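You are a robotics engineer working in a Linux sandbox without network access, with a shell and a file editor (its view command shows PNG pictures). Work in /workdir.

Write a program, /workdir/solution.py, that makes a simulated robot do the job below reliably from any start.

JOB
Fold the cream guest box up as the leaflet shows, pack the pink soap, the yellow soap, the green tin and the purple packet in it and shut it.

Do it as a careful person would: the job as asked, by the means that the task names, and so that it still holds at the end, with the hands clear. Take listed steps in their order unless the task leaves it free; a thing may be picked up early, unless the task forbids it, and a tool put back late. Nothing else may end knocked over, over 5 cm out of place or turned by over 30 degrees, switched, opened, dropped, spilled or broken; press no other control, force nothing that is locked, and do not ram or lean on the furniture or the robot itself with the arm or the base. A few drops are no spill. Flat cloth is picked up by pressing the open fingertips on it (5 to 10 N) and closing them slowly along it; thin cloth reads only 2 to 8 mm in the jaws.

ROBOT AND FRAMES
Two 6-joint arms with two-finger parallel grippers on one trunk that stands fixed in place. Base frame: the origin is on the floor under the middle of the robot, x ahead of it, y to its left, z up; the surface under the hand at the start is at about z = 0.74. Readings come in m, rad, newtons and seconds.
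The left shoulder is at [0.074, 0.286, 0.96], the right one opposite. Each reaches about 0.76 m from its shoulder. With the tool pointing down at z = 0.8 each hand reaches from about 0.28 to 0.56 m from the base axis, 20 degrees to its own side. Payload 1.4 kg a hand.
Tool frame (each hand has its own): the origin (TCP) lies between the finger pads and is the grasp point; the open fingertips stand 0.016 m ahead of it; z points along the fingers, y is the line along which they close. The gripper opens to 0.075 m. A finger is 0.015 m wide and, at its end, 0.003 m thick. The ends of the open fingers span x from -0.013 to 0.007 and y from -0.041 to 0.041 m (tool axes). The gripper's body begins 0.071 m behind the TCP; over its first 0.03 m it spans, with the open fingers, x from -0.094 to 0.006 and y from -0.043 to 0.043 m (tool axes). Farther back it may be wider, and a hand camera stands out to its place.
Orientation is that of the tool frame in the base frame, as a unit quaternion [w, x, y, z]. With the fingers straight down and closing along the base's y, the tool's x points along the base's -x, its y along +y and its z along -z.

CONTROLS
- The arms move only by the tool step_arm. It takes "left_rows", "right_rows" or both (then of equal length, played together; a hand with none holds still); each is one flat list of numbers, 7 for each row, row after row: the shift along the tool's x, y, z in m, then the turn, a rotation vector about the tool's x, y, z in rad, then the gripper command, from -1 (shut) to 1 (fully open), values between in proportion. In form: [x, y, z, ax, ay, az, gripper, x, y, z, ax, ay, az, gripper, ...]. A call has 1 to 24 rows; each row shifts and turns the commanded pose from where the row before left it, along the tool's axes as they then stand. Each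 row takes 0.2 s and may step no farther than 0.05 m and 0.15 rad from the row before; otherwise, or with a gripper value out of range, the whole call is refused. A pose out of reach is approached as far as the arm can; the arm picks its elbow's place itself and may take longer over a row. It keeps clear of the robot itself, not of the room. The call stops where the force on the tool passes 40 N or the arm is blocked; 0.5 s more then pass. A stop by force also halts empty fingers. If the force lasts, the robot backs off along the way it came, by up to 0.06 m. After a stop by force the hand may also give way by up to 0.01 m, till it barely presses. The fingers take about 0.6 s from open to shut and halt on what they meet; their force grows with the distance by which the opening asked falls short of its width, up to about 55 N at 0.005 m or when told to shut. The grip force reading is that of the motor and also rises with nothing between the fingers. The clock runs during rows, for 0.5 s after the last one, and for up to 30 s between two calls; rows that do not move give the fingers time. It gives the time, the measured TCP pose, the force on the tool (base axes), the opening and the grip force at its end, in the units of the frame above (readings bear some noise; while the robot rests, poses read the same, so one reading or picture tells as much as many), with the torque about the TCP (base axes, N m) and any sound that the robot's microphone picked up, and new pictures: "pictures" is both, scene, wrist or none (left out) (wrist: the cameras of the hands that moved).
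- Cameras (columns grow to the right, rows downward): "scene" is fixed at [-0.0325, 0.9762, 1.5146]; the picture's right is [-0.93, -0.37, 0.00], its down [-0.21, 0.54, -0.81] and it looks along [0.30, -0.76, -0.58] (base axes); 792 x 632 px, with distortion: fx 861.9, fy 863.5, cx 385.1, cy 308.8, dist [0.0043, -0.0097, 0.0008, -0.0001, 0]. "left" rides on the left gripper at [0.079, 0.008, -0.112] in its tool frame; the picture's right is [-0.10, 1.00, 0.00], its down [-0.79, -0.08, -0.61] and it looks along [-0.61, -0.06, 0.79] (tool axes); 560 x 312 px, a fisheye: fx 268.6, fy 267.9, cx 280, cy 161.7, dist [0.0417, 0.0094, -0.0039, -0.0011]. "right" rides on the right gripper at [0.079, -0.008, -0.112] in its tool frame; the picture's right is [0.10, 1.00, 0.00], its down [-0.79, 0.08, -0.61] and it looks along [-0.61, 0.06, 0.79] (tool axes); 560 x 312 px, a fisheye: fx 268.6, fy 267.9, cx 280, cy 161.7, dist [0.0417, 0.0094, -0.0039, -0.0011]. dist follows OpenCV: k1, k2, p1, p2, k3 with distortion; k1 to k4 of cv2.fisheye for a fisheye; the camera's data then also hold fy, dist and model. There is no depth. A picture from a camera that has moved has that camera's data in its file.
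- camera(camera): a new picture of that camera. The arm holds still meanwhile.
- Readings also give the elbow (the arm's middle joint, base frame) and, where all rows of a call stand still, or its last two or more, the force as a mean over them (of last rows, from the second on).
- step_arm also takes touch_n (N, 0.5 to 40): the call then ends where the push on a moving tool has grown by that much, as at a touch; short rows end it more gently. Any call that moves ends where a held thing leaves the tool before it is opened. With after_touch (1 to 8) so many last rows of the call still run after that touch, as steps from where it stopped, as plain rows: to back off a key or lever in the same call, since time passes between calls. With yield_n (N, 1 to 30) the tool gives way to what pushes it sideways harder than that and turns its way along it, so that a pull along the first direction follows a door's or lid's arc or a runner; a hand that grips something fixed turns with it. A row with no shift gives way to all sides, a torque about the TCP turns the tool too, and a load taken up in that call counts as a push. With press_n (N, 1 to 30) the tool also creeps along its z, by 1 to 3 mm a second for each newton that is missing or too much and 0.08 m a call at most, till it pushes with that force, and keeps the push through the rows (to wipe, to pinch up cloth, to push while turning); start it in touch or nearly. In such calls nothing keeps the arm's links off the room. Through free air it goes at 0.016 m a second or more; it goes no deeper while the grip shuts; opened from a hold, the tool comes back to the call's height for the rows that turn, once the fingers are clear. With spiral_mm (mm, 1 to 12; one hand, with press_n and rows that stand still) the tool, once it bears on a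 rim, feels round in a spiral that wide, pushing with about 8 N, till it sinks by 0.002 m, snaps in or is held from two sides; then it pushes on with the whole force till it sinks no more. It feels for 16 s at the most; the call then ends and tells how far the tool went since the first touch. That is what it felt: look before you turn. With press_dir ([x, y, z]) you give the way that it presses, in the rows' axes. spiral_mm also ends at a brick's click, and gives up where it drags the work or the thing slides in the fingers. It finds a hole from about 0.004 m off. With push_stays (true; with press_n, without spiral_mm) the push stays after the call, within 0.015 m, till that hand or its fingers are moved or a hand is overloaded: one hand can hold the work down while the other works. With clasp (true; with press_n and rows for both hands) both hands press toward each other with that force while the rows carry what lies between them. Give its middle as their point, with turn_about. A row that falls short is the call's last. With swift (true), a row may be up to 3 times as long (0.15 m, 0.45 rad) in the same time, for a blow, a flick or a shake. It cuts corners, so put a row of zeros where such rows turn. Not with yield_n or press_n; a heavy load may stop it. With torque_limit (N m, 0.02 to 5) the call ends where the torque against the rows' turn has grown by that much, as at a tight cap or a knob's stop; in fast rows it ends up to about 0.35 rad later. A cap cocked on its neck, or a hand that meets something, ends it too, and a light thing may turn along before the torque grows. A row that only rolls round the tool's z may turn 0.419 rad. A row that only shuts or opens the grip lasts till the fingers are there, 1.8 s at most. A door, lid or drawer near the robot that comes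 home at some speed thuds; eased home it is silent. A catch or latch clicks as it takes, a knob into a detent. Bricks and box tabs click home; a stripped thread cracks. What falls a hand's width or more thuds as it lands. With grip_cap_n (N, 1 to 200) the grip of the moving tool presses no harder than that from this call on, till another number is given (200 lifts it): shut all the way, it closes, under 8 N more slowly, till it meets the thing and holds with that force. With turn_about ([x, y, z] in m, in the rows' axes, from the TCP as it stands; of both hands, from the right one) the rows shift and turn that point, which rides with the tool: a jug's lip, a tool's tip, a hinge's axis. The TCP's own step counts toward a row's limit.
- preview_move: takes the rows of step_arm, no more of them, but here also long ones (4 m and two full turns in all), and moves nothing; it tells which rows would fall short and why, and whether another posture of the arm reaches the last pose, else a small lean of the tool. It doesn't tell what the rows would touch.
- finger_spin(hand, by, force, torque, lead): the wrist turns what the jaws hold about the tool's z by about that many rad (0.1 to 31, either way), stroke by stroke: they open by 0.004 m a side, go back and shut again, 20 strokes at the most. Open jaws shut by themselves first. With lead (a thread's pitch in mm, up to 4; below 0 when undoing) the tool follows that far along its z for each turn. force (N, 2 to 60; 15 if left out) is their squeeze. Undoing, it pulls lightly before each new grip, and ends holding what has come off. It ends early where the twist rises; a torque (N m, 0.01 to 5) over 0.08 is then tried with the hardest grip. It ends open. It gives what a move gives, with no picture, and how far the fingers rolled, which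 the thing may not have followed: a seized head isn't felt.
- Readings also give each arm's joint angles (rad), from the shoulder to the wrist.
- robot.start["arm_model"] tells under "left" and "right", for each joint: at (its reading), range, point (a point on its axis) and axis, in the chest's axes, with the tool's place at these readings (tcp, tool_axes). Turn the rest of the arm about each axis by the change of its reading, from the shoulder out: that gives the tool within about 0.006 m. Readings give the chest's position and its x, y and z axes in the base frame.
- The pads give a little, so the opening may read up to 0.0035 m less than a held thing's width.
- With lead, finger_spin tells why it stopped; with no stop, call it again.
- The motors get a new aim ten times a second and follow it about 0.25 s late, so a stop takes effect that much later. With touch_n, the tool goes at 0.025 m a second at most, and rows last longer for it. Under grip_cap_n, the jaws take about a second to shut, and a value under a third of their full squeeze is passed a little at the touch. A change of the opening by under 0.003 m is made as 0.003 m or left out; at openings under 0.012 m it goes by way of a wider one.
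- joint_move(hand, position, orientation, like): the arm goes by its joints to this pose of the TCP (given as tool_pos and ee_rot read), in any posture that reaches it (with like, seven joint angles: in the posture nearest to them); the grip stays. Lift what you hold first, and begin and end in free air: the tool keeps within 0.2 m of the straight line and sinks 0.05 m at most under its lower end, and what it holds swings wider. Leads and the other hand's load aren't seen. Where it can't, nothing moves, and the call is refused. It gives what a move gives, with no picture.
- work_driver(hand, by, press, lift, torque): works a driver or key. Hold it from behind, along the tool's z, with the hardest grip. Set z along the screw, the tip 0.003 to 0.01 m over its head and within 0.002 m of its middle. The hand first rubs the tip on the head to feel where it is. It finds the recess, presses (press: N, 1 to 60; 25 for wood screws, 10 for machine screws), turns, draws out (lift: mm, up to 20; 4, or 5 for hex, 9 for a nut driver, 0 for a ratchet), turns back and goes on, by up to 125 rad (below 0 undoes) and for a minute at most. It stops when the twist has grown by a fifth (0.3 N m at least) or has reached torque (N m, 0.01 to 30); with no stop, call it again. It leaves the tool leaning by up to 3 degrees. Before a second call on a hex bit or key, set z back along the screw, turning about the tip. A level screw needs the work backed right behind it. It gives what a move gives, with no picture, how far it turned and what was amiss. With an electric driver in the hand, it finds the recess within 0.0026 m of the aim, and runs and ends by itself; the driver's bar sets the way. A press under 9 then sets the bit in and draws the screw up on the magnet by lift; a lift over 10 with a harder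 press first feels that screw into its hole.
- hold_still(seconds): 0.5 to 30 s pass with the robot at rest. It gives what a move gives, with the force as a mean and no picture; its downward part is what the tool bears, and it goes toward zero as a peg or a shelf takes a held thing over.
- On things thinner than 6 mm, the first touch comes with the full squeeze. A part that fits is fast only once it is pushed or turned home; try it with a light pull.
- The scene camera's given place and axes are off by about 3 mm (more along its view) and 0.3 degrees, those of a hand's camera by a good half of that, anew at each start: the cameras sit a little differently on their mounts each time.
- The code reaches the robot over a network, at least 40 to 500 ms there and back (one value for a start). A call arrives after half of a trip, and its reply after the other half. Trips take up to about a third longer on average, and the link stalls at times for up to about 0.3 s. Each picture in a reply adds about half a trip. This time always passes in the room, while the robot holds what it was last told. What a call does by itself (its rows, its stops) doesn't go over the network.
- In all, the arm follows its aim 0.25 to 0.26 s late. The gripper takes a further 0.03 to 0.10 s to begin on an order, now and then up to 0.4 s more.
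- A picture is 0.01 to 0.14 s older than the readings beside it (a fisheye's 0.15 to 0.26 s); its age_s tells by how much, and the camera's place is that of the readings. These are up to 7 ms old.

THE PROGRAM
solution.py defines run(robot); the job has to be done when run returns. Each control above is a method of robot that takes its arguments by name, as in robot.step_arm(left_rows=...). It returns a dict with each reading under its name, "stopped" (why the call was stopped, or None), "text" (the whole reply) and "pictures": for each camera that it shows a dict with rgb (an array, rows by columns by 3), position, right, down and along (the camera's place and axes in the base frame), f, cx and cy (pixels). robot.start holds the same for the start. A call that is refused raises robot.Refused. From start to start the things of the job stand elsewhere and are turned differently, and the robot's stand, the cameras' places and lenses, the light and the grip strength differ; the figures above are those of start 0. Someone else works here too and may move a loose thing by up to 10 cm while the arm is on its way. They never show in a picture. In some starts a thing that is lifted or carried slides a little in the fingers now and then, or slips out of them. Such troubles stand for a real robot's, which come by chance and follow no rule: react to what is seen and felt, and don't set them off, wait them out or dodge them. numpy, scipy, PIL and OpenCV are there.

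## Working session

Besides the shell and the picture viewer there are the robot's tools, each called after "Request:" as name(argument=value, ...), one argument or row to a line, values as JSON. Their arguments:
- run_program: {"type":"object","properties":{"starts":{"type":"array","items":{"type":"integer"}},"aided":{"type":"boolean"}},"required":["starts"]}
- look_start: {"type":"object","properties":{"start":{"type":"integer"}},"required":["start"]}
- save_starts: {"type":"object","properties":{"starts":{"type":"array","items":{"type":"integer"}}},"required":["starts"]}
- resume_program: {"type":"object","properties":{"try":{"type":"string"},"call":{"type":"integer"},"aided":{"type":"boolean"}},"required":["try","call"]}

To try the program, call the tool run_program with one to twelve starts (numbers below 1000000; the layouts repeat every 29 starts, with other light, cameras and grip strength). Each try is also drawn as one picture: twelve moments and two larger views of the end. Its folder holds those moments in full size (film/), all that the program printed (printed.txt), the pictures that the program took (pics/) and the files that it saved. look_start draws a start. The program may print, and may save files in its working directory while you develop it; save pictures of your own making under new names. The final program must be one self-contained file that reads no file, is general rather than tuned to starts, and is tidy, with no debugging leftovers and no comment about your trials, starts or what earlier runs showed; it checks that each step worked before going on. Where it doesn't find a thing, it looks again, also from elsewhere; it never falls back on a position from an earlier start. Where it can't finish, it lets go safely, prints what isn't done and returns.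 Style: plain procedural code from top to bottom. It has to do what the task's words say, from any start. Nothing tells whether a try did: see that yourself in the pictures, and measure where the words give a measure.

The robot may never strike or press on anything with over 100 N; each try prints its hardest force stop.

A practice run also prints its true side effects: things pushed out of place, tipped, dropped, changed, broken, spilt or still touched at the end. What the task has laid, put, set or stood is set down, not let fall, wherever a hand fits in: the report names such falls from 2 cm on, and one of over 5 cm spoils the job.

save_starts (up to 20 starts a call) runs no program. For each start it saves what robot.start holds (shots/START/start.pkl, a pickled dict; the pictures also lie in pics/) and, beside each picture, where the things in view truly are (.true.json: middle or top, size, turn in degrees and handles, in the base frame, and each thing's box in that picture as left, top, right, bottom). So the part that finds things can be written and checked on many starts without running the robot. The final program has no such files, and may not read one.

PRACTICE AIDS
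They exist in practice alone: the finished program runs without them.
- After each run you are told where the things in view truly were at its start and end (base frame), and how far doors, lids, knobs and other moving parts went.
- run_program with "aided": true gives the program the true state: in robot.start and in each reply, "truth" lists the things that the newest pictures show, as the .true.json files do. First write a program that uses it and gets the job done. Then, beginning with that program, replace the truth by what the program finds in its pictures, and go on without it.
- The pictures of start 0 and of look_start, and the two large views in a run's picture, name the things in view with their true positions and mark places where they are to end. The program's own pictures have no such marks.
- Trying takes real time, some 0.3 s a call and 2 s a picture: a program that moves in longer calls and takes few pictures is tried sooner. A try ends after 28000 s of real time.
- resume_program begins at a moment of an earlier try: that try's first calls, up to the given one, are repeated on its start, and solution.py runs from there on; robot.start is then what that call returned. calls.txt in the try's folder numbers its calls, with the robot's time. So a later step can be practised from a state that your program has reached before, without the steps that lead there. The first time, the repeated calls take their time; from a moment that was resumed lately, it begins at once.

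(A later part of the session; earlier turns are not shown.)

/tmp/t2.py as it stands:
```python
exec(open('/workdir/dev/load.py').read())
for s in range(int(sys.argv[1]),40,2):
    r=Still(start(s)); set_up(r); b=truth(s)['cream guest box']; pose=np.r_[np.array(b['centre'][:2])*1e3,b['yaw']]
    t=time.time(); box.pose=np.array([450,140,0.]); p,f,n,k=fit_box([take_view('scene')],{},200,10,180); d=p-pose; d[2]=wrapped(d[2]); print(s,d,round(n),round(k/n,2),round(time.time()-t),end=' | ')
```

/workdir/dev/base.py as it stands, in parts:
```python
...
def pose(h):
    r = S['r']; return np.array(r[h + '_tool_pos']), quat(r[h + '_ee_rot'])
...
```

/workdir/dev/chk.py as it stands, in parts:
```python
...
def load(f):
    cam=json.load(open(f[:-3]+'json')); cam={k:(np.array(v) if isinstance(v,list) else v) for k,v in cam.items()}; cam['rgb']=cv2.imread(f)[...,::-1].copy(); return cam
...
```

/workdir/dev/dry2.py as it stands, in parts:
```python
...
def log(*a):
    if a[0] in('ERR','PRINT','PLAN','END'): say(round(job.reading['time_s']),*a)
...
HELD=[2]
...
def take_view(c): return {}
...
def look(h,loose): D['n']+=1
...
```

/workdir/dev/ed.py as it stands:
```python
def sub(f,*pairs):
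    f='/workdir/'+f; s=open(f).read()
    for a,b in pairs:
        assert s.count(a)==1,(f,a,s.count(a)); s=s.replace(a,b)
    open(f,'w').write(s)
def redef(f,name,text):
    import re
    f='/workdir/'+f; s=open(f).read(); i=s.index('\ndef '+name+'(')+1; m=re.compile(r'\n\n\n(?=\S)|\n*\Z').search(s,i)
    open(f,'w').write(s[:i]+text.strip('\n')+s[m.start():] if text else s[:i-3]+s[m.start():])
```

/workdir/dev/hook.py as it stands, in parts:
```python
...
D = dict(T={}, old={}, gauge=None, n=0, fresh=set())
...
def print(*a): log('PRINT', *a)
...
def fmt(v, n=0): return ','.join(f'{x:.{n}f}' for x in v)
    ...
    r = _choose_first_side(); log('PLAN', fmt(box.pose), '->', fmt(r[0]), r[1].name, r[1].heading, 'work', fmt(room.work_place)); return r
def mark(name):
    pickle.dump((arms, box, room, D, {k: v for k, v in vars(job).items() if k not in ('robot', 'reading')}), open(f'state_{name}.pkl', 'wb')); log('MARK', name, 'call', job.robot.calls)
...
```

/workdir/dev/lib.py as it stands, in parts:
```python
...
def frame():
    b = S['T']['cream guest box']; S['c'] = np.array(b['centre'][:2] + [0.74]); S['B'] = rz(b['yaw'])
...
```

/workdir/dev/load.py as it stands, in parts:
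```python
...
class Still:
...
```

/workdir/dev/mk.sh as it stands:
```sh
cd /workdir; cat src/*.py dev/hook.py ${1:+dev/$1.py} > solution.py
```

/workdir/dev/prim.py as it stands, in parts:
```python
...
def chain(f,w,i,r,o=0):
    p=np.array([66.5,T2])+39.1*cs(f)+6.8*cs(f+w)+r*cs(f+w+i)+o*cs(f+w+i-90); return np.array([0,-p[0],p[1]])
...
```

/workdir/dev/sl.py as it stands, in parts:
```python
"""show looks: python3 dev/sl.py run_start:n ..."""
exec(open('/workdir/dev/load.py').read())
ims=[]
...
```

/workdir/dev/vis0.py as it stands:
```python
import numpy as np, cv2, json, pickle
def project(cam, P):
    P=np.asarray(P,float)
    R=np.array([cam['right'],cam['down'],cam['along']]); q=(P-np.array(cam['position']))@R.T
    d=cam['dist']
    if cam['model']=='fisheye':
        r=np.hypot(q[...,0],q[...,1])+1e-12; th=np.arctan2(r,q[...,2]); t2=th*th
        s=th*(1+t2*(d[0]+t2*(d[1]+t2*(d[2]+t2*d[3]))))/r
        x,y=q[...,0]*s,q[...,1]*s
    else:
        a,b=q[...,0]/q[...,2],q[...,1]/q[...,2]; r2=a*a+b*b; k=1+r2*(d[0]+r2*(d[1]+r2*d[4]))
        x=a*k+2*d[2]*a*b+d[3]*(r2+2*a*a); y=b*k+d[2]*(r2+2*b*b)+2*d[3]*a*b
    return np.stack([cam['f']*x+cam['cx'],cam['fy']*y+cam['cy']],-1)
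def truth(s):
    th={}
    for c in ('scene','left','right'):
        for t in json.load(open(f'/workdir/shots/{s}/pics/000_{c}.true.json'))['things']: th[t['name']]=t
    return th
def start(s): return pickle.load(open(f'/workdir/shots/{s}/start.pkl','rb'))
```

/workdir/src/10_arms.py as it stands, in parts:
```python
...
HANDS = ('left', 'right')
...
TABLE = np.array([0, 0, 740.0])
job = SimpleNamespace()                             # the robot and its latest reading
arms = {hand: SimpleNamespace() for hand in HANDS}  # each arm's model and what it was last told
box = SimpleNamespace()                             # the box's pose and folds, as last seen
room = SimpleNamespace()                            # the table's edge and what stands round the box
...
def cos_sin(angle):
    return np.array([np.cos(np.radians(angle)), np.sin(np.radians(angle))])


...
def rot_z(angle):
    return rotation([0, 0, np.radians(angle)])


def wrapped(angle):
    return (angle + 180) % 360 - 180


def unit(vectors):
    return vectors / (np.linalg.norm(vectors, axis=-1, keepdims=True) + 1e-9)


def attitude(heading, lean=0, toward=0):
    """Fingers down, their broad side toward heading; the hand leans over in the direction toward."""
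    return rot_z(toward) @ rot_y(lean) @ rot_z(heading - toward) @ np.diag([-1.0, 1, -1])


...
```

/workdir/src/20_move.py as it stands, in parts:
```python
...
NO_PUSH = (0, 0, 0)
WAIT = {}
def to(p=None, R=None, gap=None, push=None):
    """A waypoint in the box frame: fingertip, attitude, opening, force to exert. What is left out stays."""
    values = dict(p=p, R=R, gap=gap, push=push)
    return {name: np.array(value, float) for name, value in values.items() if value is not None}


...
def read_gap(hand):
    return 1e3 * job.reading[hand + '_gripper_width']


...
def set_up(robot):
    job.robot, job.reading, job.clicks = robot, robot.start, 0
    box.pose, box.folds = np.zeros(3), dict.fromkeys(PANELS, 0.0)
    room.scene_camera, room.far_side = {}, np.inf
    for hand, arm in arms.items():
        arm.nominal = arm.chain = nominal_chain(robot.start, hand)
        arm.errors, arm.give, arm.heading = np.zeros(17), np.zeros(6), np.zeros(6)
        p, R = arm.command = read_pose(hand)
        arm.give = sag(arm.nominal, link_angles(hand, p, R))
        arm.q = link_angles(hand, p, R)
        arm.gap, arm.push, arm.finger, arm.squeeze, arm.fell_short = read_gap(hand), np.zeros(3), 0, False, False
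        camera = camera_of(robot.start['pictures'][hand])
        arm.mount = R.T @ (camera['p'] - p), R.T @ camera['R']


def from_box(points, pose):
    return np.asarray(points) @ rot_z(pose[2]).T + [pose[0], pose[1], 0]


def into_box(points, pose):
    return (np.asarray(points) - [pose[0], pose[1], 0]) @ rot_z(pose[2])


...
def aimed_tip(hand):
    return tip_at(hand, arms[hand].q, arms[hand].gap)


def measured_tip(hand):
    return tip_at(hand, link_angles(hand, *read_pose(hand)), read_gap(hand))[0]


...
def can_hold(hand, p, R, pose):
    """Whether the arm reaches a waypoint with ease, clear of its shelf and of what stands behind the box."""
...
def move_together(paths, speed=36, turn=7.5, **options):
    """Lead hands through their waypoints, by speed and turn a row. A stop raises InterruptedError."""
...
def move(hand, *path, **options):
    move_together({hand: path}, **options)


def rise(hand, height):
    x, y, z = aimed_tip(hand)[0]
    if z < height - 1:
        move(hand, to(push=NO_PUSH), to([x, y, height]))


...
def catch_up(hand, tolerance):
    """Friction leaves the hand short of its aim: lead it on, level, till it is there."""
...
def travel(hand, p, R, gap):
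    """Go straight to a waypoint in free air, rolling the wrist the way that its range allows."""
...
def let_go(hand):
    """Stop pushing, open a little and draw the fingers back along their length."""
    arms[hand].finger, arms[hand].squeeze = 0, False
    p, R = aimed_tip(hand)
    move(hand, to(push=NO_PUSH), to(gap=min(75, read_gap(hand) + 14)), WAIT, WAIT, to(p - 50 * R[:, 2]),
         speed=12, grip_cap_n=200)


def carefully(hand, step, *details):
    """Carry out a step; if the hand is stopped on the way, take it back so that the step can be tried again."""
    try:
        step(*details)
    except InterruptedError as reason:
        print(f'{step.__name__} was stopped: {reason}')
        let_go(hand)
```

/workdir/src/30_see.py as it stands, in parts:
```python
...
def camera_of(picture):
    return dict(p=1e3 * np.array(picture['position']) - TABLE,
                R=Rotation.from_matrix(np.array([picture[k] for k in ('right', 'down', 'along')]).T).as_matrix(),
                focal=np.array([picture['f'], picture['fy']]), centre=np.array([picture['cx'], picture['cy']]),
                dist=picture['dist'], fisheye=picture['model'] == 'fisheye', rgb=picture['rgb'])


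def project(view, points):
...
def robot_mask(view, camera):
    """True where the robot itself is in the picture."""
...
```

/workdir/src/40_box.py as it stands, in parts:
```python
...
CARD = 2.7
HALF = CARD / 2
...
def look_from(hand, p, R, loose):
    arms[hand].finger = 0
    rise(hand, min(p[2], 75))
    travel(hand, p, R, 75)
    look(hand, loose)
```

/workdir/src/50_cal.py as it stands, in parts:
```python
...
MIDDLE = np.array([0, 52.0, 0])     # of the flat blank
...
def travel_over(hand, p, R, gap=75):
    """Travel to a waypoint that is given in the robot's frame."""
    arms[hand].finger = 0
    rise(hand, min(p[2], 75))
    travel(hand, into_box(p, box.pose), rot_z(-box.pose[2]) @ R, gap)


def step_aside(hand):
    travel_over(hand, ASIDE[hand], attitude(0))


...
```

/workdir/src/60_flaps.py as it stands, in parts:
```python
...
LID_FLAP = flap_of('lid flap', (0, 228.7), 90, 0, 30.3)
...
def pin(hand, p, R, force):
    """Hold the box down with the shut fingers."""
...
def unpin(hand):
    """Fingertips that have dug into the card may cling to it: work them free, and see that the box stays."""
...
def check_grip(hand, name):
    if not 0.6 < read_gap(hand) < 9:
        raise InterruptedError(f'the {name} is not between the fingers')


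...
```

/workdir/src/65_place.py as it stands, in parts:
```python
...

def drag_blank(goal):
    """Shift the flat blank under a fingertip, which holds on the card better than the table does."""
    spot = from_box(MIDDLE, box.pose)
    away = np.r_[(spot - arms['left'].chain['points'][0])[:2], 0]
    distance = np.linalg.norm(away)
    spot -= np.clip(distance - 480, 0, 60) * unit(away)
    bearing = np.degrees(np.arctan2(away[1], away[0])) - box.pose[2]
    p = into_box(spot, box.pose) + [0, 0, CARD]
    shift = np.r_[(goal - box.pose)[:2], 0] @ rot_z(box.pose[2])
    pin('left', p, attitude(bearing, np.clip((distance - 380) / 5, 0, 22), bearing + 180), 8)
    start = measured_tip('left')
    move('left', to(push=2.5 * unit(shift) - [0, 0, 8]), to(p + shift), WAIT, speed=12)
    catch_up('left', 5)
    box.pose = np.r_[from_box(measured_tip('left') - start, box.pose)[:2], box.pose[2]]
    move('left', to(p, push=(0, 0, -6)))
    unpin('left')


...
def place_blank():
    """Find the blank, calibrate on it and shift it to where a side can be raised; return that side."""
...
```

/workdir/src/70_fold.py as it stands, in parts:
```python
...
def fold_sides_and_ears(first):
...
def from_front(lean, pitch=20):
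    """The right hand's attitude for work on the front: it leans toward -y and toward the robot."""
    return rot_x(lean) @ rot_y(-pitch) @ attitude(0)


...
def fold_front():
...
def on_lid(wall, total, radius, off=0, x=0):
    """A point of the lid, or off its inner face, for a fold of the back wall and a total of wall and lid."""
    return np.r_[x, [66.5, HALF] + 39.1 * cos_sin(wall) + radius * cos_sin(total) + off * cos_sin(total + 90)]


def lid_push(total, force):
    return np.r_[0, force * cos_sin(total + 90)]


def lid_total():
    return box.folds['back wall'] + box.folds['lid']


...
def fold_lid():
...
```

```bash
cd /workdir && export OMP_NUM_THREADS=1 OPENBLAS_NUM_THREADS=1 && cat > src/80_pack.py <<'E'


# ---------------------------------------------------------------------------------- packing

# Colours are in L*a*b*. Each thing has its own spot in the box, with room for the fingers beside it.
THINGS = {'pink soap': SimpleNamespace(colour=(72, 19, 6), size=(43, 43), spot=(-43, 33)),
          'yellow soap': SimpleNamespace(colour=(76, -2, 42), size=(43, 43), spot=(-25, -19)),
          'green tin': SimpleNamespace(colour=(66, -27, 21), size=(42, 42), spot=(15, 33)),
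          'purple packet': SimpleNamespace(colour=(68, 15, -13), size=(50, 34), spot=(44, -17))}
BACKGROUND = {'tray': (37, 18, 22), 'sheen on the tray': (60, 14, 18), 'card': (83, 1, 13),
              'shaded card': (52, 4, 22), 'table': (65, 0, 3), 'wood': (75, 9, 31), 'white': (98, 0, 3),
              'black': (10, 3, 2), 'side of the packet': (15, 12, -8)}
THING_TOP = 25
GRIP_HEIGHT = 10        # of the fingertips, which are then 5 above the foot of a thing on the tray
FINE_CELLS = np.stack(np.meshgrid(np.arange(160, 700, 2), np.arange(-440, 360, 2), [THING_TOP], indexing='ij'), -1)[:, :, 0]


def likeness(view, name):
    """How surely (0 to 1) each pixel has the colour of this thing."""
    lab = cv2.cvtColor(cv2.GaussianBlur(view['rgb'].astype(np.float32) / 255, (0, 0), 0.8), cv2.COLOR_RGB2Lab)
    colours = np.float32([thing.colour for thing in THINGS.values()] + list(BACKGROUND.values()))
    distance = (((lab[:, :, None] - colours) * np.float32([0.3, 1, 1])) ** 2).sum(-1)
    weights = np.exp((distance.min(-1, keepdims=True) - distance) / 80)
    return weights[..., list(THINGS).index(name)] / weights.sum(-1) * ~view['hidden']


def template(size, yaw):
    """A thing seen from above: its own colour along its rim, round a label, and other colours outside."""
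    x, y = np.einsum('ji,jkl->ikl', rot_z(yaw)[:2, :2], np.mgrid[-42:43:2, -42:43:2])
    outside = np.hypot(x, y) - size[0] / 2 if size[0] == size[1] else np.maximum(abs(x) - size[0] / 2, abs(y) - size[1] / 2)
    rim, around = np.clip(2 - abs(outside + 3.5) / 2, 0, 1), np.clip(2.5 - abs(outside - 6) / 2, 0, 1)
    return rim / rim.sum() - around / around.sum()


def find_in_view(view, name):
    """Where a thing lies in the robot's frame and how it is turned, or None."""
    size = THINGS[name].size
    plan = cv2.remap(likeness(view, name), project(view, FINE_CELLS).astype(np.float32), None, cv2.INTER_LINEAR)
    yaws = range(0, 1 if size[0] == size[1] else 180, 5)
    scores = np.array([cv2.filter2D(plan, -1, template(size, yaw)) for yaw in yaws])
    turn, *cell = np.unravel_index(scores.argmax(), scores.shape)
    if scores.max() < 0.33:
        return None
    near = np.linalg.norm(FINE_CELLS - FINE_CELLS[tuple(cell)], axis=-1) < 12
    weights = np.maximum(scores[turn][near] - 0.85 * scores.max(), 0)
    return weights @ FINE_CELLS[near] / weights.sum(), yaws[turn]


def view_from_above(place):
    """A picture from the right hand, with its camera about over a place in the robot's frame."""
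    away = (place - arms['right'].chain['points'][0]) * [1, 1, 0]
    bearing = np.degrees(np.arctan2(away[1], away[0]))
    for beyond in range(30, -200, -15):
        p = place * [1, 1, 0] + beyond * unit(away) + [0, 0, 125]
        if can_hold('right', p, attitude(bearing), np.zeros(3)):
            travel_over('right', p, attitude(bearing))
            break
    return take_view('right')


def find_thing(name):
    """Look for a thing where it was last seen, then all over the table, and measure it from above."""
    def views():
        if name in room.things:
            yield view_from_above(room.things[name])
        yield take_view('scene')
        for x, y in ((420, -170), box.pose[:2], (330, -280), (540, -280), (540, -50), (320, -60), (400, 200)):
            yield view_from_above(np.array([x, y, 0]))

    for view in views():
        found = find_in_view(view, name)
        if found and not (view['fisheye'] and unit(view['p'] - found[0])[2] > 0.95):
            found = find_in_view(view_from_above(found[0]), name)
        if found:
            room.things[name] = found[0]
            return found
    raise RuntimeError(f'the {name} was not found')


def in_box(place):
    x, y, _ = into_box(place, box.pose)
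    return abs(x) < 80 and abs(y) < 58


def packing_attitude(heading):
    """The right hand reaches into the box only if it leans, so it picks things up with the same lean."""
    return attitude(heading, 25, heading + 180)


def choose_grip(name, place, yaw):
    """The heading with which to take a thing, and the thing's width between the fingers."""
    length, width = THINGS[name].size
    grips = [(wrapped(yaw + turn), length if turn % 180 else width) for turn in range(0, 360, 10 if length == width else 90)]
    wanted = box.pose[2] + (90 if in_box(place) else 60)
    for heading, across in sorted(grips, key=lambda grip: abs(wrapped(grip[0] - wanted))):
        if all(can_hold('right', np.r_[place[:2], z], packing_attitude(heading), np.zeros(3)) for z in (GRIP_HEIGHT, 70)):
            return heading, across
    raise RuntimeError(f'the {name} is out of reach')


def check_held(name):
    if not 16 < read_gap('right') < 58:
        raise InterruptedError(f'the {name} is not between the fingers')


def pick_up(name, place, yaw):
    heading, width = choose_grip(name, place, yaw)
    travel_over('right', np.r_[place[:2], 65], packing_attitude(heading), width + (12 if in_box(place) else 22))
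    again = find_in_view(take_view('right'), name)
    if again and np.linalg.norm(again[0] - place) > 16:
        raise InterruptedError(f'the {name} has been moved')
    x, y, _ = into_box(place, box.pose)
    move('right', to((x, y, THING_TOP + 10)), WAIT, speed=15)
    catch_up('right', 2)
    move('right', to(np.r_[aimed_tip('right')[0][:2], GRIP_HEIGHT]), WAIT, speed=5, touch_n=14)
    arms['right'].squeeze = True
    move('right', to(gap=width), *[WAIT] * 6, grip_cap_n=7)
    check_held(name)


def put_in_box(name):
    """Carry the held thing just clear of the front wall and set it down on its spot."""
    x, y = THINGS[name].spot
    for height in (54, 66):
        move('right', to(np.r_[aimed_tip('right')[0][:2], height]), speed=15)
        move('right', to((x, y, height), packing_attitude(90)), WAIT, speed=22, turn=6)
        check_held(name)
        before = box.pose
        look('right', {})
        if np.linalg.norm(box.pose - before) < 8:
            break
    move('right', to((x, y, height), packing_attitude(90)), to((x, y, 36)), WAIT, speed=12)
    catch_up('right', 1.5)
    check_held(name)
    move('right', to(np.r_[aimed_tip('right')[0][:2], CARD + 4]), WAIT, WAIT, speed=7)
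    check_held(name)
    arms['right'].squeeze = False
    move('right', to(gap=read_gap('right') + 10), WAIT, WAIT, WAIT, grip_cap_n=200)
    move('right', to((x, y - 8, 60)), speed=12)


def pack(name, place, yaw):
    pick_up(name, place, yaw)
    put_in_box(name)


def draw_box_nearer():
    """The right hand, which still pins the base, pulls the box to where it reaches all of the inside."""
    travel_over('left', room.work_place + [0, 210, 200], attitude(-75, 25, 105))
    goal = np.array([np.clip(room.near_edge + 92, min(room.work_place[0], 370), room.work_place[0]), room.work_place[1] - 70, 0])
    drag('right', goal)
    look_from('right', (0, -20, 90), packing_attitude(90), {})


def pack_things():
    draw_box_nearer()
    for name in THINGS:
        for _ in range(6):
            if carefully('right', pack, name, *find_thing(name)) and in_box(find_thing(name)[0]):
                break
        else:
            if not in_box(find_thing(name)[0]):
                raise RuntimeError(f'the {name} could not be packed')
E
cat > src/85_shut.py <<'E'


# ---------------------------------------------------------------------------------- shutting

LID_FOLDS = {'back wall': (30, 96), 'lid': (-4, 106), 'lid flap': (20, 116)}
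TUCK_TOTAL = 156    # of back wall and lid: the flap's edge then hangs just over the front wall


def pushing_lid(wall, total, force, extra=NO_PUSH):
    """The left fingertip on the lid's back, or the finger against its top edge while it leans back."""
    p = on_lid(wall, total, 65, -HALF)
    p[1] = max(p[1], on_lid(wall, total, 124.5)[1]) + 1
    return to(p, attitude(0, min(25, 27 - 0.6 * (total - TUCK_TOTAL)), 90), 74, lid_push(total, force) + extra)


def lower_lid():
    """Push the lid over from behind, while the right hand backs the box up at its front wall."""
    def pushed(total):
        share = min(1, (total - start) / 45)
        force = 1 * share if total - lid < 90 else 2.6
        return pushing_lid(min(90, total - lid - 4 * share), total, force, (0, 0, -0.3 * force))

    lid, start = box.folds['lid'], min(lid_total(), 130)
    arms['right'].finger = 0
    rise('right', 75)
    travel('right', (0, -95, 60), from_front(38), 0)
    move('right', to((0, -78, 32)), WAIT, to((0, -69, 32)), WAIT, speed=10)
    arms['left'].finger = -LID_FLAP.outer_finger
    first = pushed(start)
    top = on_lid(start - lid, start, 150)[2] + 20
    rise('left', top)
    travel('left', (0, first['p'][1] + 35, top), first['R'], 74)
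    move('left', to(first['p'] + [0, 25, 0]), WAIT, first)
    way = [pushed(total) for total in np.linspace(start, 137, 11)[1:]]
    backing = [to(push=-point['push'] * [0, 1, 0]) for point in way]
    move_together({'left': way + [WAIT], 'right': backing + [WAIT]}, speed=10)
    move_together({'left': [pushing_lid(min(90, 133 - lid), 137, 2, (0, 0.6, -1.5))],
                   'right': [to(push=NO_PUSH), to((0, -125, 50))]})
    move('left', pushing_lid(90, TUCK_TOTAL, 2.6), WAIT, speed=8)
    box.folds.update({'back wall': 88.0, 'lid': TUCK_TOTAL - 88.0})


def tuck_flap():
    """Bend the springy flap in with the right fingertips, lower it behind the front wall and press the lid home."""
    def bending(total, fold, force, off=0):
        p = on_lid(90, total, 123.1) + np.r_[0, 22 * cos_sin(total + fold) + (HALF + off) * cos_sin(total + fold - 90)]
        return to(p + [0, -2, -0.6], from_front(17, 8), 0, (0, force, 0))

    def together(total, fold, share):
        move_together({'left': [pushing_lid(90, total, 2.6, share * np.array([0, -3, -0.6])), WAIT],
                       'right': [bending(total, fold, 6 * share), WAIT]}, speed=5)

    lower_lid()
    travel('right', (0, -115, 85), from_front(25, 8), 75)
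    look('right', {'back wall': (70, 96), 'lid': (40, 90), 'lid flap': (20, 90)})
    total, fold = lid_total(), box.folds['lid flap']
    move('right', bending(total, fold, 0, 30), bending(total, fold, 0, 8), WAIT)
    move('right', bending(total, fold, 0), WAIT, speed=4)
    for share in (0.3, 0.6, 1):
        together(TUCK_TOTAL, fold + (110 - fold) * share, share)
    for total in (163, 168, 172):
        together(total, 270 - total, 1)
    move_together({'left': [pushing_lid(90, 175, 2.6, (0, 0, -2)), WAIT],
                   'right': [to(aimed_tip('right')[0] + [0, 0, 4], push=NO_PUSH), to((0, -90, 60))]})
    move('left', pushing_lid(90, 181, 2.6, (0, 0, -3)), WAIT, WAIT, WAIT, speed=5)
    move('left', to(push=NO_PUSH), to(aimed_tip('left')[0] + [0, 5, 70]))
    box.folds.update({'back wall': 88.0, 'lid': 92.0, 'lid flap': 88.0})


def shut_lid():
    for _ in range(4):
        if not carefully('right', tuck_flap):
            let_go('left')
        look_from('left', (0, 110, 150), attitude(0, 20, 90), LID_FOLDS)
        if lid_total() > 175:
            return
    raise RuntimeError('the lid does not stay shut')
E
cat > src/90_run.py <<'E'


# ---------------------------------------------------------------------------------- the job

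def clear_hands():
    for hand in HANDS:
        try:
            if arms[hand].push.any() or aimed_tip(hand)[0][2] < 50:
                let_go(hand)
            rise(hand, 170)
            step_aside(hand)
        except (InterruptedError, job.robot.Refused) as reason:
            print(f'the {hand} hand could not be taken aside: {reason}')


def run(robot):
    set_up(robot)
    to_do = ['folding the box', 'packing it', 'shutting it']
    try:
        fold_sides_and_ears(place_blank())
        fold_front()
        fold_lid()
        to_do.pop(0)
        pack_things()
        to_do.pop(0)
        shut_lid()
        print('the box is folded, packed and shut')
    except (RuntimeError, InterruptedError, robot.Refused) as reason:
        print(f'not done: {", ".join(to_do)} ({reason})')
    clear_hands()
E
python3 - <<'E'
exec(open('dev/ed.py').read())
sub('src/20_move.py',("room.scene_camera, room.far_side = {}, np.inf","room.scene_camera, room.things, room.far_side = {}, {}, np.inf"),
("""        print(f'{step.__name__} was stopped: {reason}')
        let_go(hand)
""","""        print(f'{step.__name__} was stopped: {reason}')
        let_go(hand)
        return False
    return True
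"""))
sub('src/80_pack.py',("""    move('right', to((x, y - 8, 60)), speed=12)
""","""    move('right', to((x, y - 8, 60)), speed=12)
    room.things[name] = from_box((x, y, THING_TOP), box.pose)
"""))
redef('src/65_place.py','drag_blank','''
def drag(hand, goal):
    """Shift the box under the fingertips that pin it, which hold on the card better than the table does."""
    p, start = aimed_tip(hand)[0], measured_tip(hand)
    shift = np.r_[(goal - box.pose)[:2], 0] @ rot_z(box.pose[2])
    move(hand, to(push=2.5 * unit(shift) - [0, 0, 8]), to(p + shift), WAIT, speed=12)
    catch_up(hand, 5)
    box.pose = np.r_[from_box(measured_tip(hand) - start, box.pose)[:2], box.pose[2]]
    move(hand, to(p, push=(0, 0, -6)))
    unpin(hand)


def drag_blank(goal):
    spot = from_box(MIDDLE, box.pose)
    away = np.r_[(spot - arms['left'].chain['points'][0])[:2], 0]
    distance = np.linalg.norm(away)
    spot -= np.clip(distance - 480, 0, 60) * unit(away)
    bearing = np.degrees(np.arctan2(away[1], away[0])) - box.pose[2]
    lean = np.clip((distance - 380) / 5, 0, 22)
    pin('left', into_box(spot, box.pose) + [0, 0, CARD], attitude(bearing, lean, bearing + 180), 8)
    drag('left', goal)
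''')
E
cat > /tmp/t.py <<'E'
exec(open('dev/load.py').read())
res={}
import inspect
src=inspect.getsource(find_in_view).replace("    if scores.max() < 0.33:\n        return None\n","").replace("yaws[turn]\n","yaws[turn],scores.max(),scores.max(0)[np.linalg.norm(FINE_CELLS-FINE_CELLS[tuple(cell)],axis=-1)>50].max()\n"); exec(src)
for s in range(40):
    st=start(s); set_up(Still(st))
    for cam in ('right','scene'):
        t={x['name']:x for x in json.load(open(f'shots/{s}/pics/000_{cam}.true.json'))['things']}
        v=camera_of(st['pictures'][cam]); v['hidden']=robot_mask(v,cam)
        for n in THINGS:
            f=find_in_view(v,n); vis=n in t and 'box' in t[n]; u=project(v,f[0]); b=t[n]['box'] if vis else None
            hit=vis and b[0]<u[0]<b[2] and b[1]<u[1]<b[3]
            free=vis and not v['hidden'][max(0,b[1]):b[3],max(0,b[0]):b[2]].any()
            r=res.setdefault((cam,n),dict(hit=[],false=[],miss=[],yaw=[]))
            if hit:
                r['false'].append(f[3])
                if free: r['hit'].append(f[2]); r['yaw'].append(abs((f[1]-t[n]['yaw']+90)%180-90))
            else:
                r['false'].append(f[2])
                if free: r['miss'].append(s)
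for k,r in res.items(): print(k,len(r['hit']),'hit',100*np.percentile(r['hit'],[0,10,50]),'false',100*np.percentile(r['false'],[50,90,100]),r['miss'],np.percentile(r['yaw'],[50,100]) if 'pack' in k[1] else '')
E
python3 /tmp/t.py 2>&1 | grep -v Warn
```

```text
('right', 'pink soap') 32 hit [19.6 38.4 53.1] false [ 8.3 14.8 26.8] [] 
('right', 'yellow soap') 29 hit [49.1 56.1 76.5] false [ 3.4  9.9 24.1] [] 
('right', 'green tin') 30 hit [63.1 91.  95.2] false [0.  0.4 0.6] [] 
('right', 'purple packet') 29 hit [48.2 78.3 88.1] false [0.3 1.9 9.8] [] [2. 8.]
('scene', 'pink soap') 18 hit [24.6 29.8 44.6] false [ 7.4 16.1 18.7] [] 
('scene', 'yellow soap') 20 hit [48.  52.9 64.7] false [ 4.1  8.6 32.6] [] 
('scene', 'green tin') 18 hit [84.7 89.9 94.8] false [0.  0.9 1.5] [] 
('scene', 'purple packet') 17 hit [63.3 75.5 82.7] false [ 0.8  6.4 10.6] [] [1. 3.]
```

```bash
cd /workdir && export OMP_NUM_THREADS=1 OPENBLAS_NUM_THREADS=1 && for c in "78,14,5" "82,12,4" "80,13,2"; do sed "s/^res={}/res={}; THINGS['pink soap'].colour=($c)/; s/for n in THINGS:/for n in ('pink soap','purple packet'):/" /tmp/t.py > /tmp/t2.py; echo $c; python3 /tmp/t2.py 2>&1 | grep -v Warn; done
```

```text
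78,14,5
('right', 'pink soap') 31 hit [25.3 44.2 57.1] false [ 9.  16.6 26.1] [31] 
('right', 'purple packet') 29 hit [48.3 76.  87.8] false [0.3 1.3 9.7] [] [2. 8.]
('scene', 'pink soap') 18 hit [23.8 37.9 47.1] false [ 7.6 17.  22.8] [] 
('scene', 'purple packet') 17 hit [57.2 74.3 81.6] false [ 0.7  7.1 10.5] [] [1. 3.]
82,12,4
('right', 'pink soap') 30 hit [25.4 41.8 51.6] false [ 8.8 19.1 24.3] [31, 36] 
('right', 'purple packet') 29 hit [49.6 75.2 87.5] false [0.4 1.4 9.7] [] [2. 8.]
('scene', 'pink soap') 18 hit [16.1 35.8 45.1] false [ 7.1 16.8 24.2] [] 
('scene', 'purple packet') 17 hit [53.8 73.3 81.3] false [ 0.7  7.6 10.8] [] [1. 3.]
80,13,2
('right', 'pink soap') 29 hit [35.6 39.6 50.3] false [12.  23.1 31. ] [17, 31, 36] 
('right', 'purple packet') 29 hit [42.7 69.8 85. ] false [0.4 1.3 9.6] [] [2. 8.]
('scene', 'pink soap') 18 hit [12.9 31.8 41.5] false [ 9.5 21.3 28.2] [] 
('scene', 'purple packet') 17 hit [48.1 70.9 78.2] false [ 0.8  7.1 10.4] [] [1. 4.]
```

```bash
cd /workdir && export OMP_NUM_THREADS=1 OPENBLAS_NUM_THREADS=1 && sed -i 's/colour=(72, 19, 6)/colour=(76, 16, 5)/; s/scores.max() < 0.33/scores.max() < 0.28/' src/80_pack.py && cat > dev/dry_pack.py <<'E'
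def take_view(c): return dict(fisheye=False)
def find_in_view(v,name):
    t=TR[name]; HELD[0]=40; return room.things.get(name,np.r_[np.array(t['centre'][:2])*1e3,25]),t['yaw']%180
_sl=shut_lid
def shut_lid(): HELD[0]=0; _sl()
E
python3 - <<'E'
exec(open('dev/ed.py').read())
sub('dev/hook.py',("def mark(name):","""_find_in_view = find_in_view
def find_in_view(v, name):
    r = _find_in_view(v, name); t = D['T'].get(name); D['m'] = D.get('m', 0) + 1; e = ''
    if t and r and D['gauge']: e = 'e' + fmt(from_box(into_box(np.array(t['centre']) * 1e3 - TABLE, D['gauge'][1]), D['gauge'][0]) - r[0] * [1, 1, 0]) + f" yaw{r[1]}({t['yaw']:.0f}) tilt{t.get('tilt')}"
    pickle.dump(({k: x for k, x in v.items() if k != 'edges'}, name, r, t), open(f"find{D['m']:02d}.pkl", 'wb'))
    log(f"FIND{D['m']}", name[:4], r and fmt(into_box(r[0], box.pose)[:2]), e); return r
def mark(name):"""))
E
sh dev/mk.sh; for s in 0 2 10 19; do python3 dev/dry2.py $s; done; python3 dev/dry2.py 28 290 700 380 195;  python3 dev/dry2.py 17 200 500 340 145
```

```text
cal 3 4
35 PLAN 377,99,-10 -> 405,130,-10 left side -90 work 370,145,0
53 PLAN 405,130,-10 -> 405,130,-10 left side -90 work 370,145,0
903 PRINT the box is folded, packed and shut
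cal 7 10 looks 48 LS:27.0/36 RS:9.0/36 RS:8.75/10 lw:20.25/36 rw:18.0/36
cal 3 4
34 PLAN 524,194,-13 -> 405,150,-13 left side -90 work 370,145,0
53 PLAN 405,150,-13 -> 405,150,-13 left side -90 work 370,145,0
895 PRINT the box is folded, packed and shut
cal 7 9 looks 48 LS:24.75/36 RS:9.0/36 RS:8.75/10 lw:20.25/36 rw:18.0/36
cal 3 4
35 PLAN 470,163,-173 -> 390,150,-173 right side 90 work 370,145,0
54 PLAN 390,150,-173 -> 390,150,-173 right side 90 work 370,145,0
910 PRINT the box is folded, packed and shut
cal 6 9 looks 48 RS:27.0/36 RS:8.75/10 LS:11.25/36 lw:20.25/36 rw:18.0/36
cal 3 4
35 PLAN 505,178,-4 -> 405,150,-4 left side -90 work 370,145,0
54 PLAN 405,150,-4 -> 405,150,-4 left side -90 work 370,145,0
895 PRINT the box is folded, packed and shut
cal 7 10 looks 48 LS:29.25/36 RS:9.0/36 RS:8.75/10 lw:20.25/36 rw:18.0/36
cal 3 4
34 PLAN 433,158,-20 -> 433,158,-20 left side 90 work 380,195,0
884 PRINT the box is folded, packed and shut
cal 7 9 looks 47 LS:33.75/36 RS:11.25/36 lw:27.0/36 rw:13.5/36
cal 4 4
41 PLAN 329,206,-15 -> 420,170,-15 left side -90 work 340,145,0
59 PLAN 420,170,-15 -> 420,170,-15 left side -90 work 340,145,0
898 PRINT the box is folded, packed and shut
cal 7 8 looks 48 LS:33.75/36 LS:0/10 RS:0/36 RS:0/10 lw:0/36 lw:1.25/10 rw:0/36 rw:0.625/10
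   pin<pin_front<fold_sides_and_ears shelf 9
   pinch_up<stand_up<fold_lid shelf 8
```

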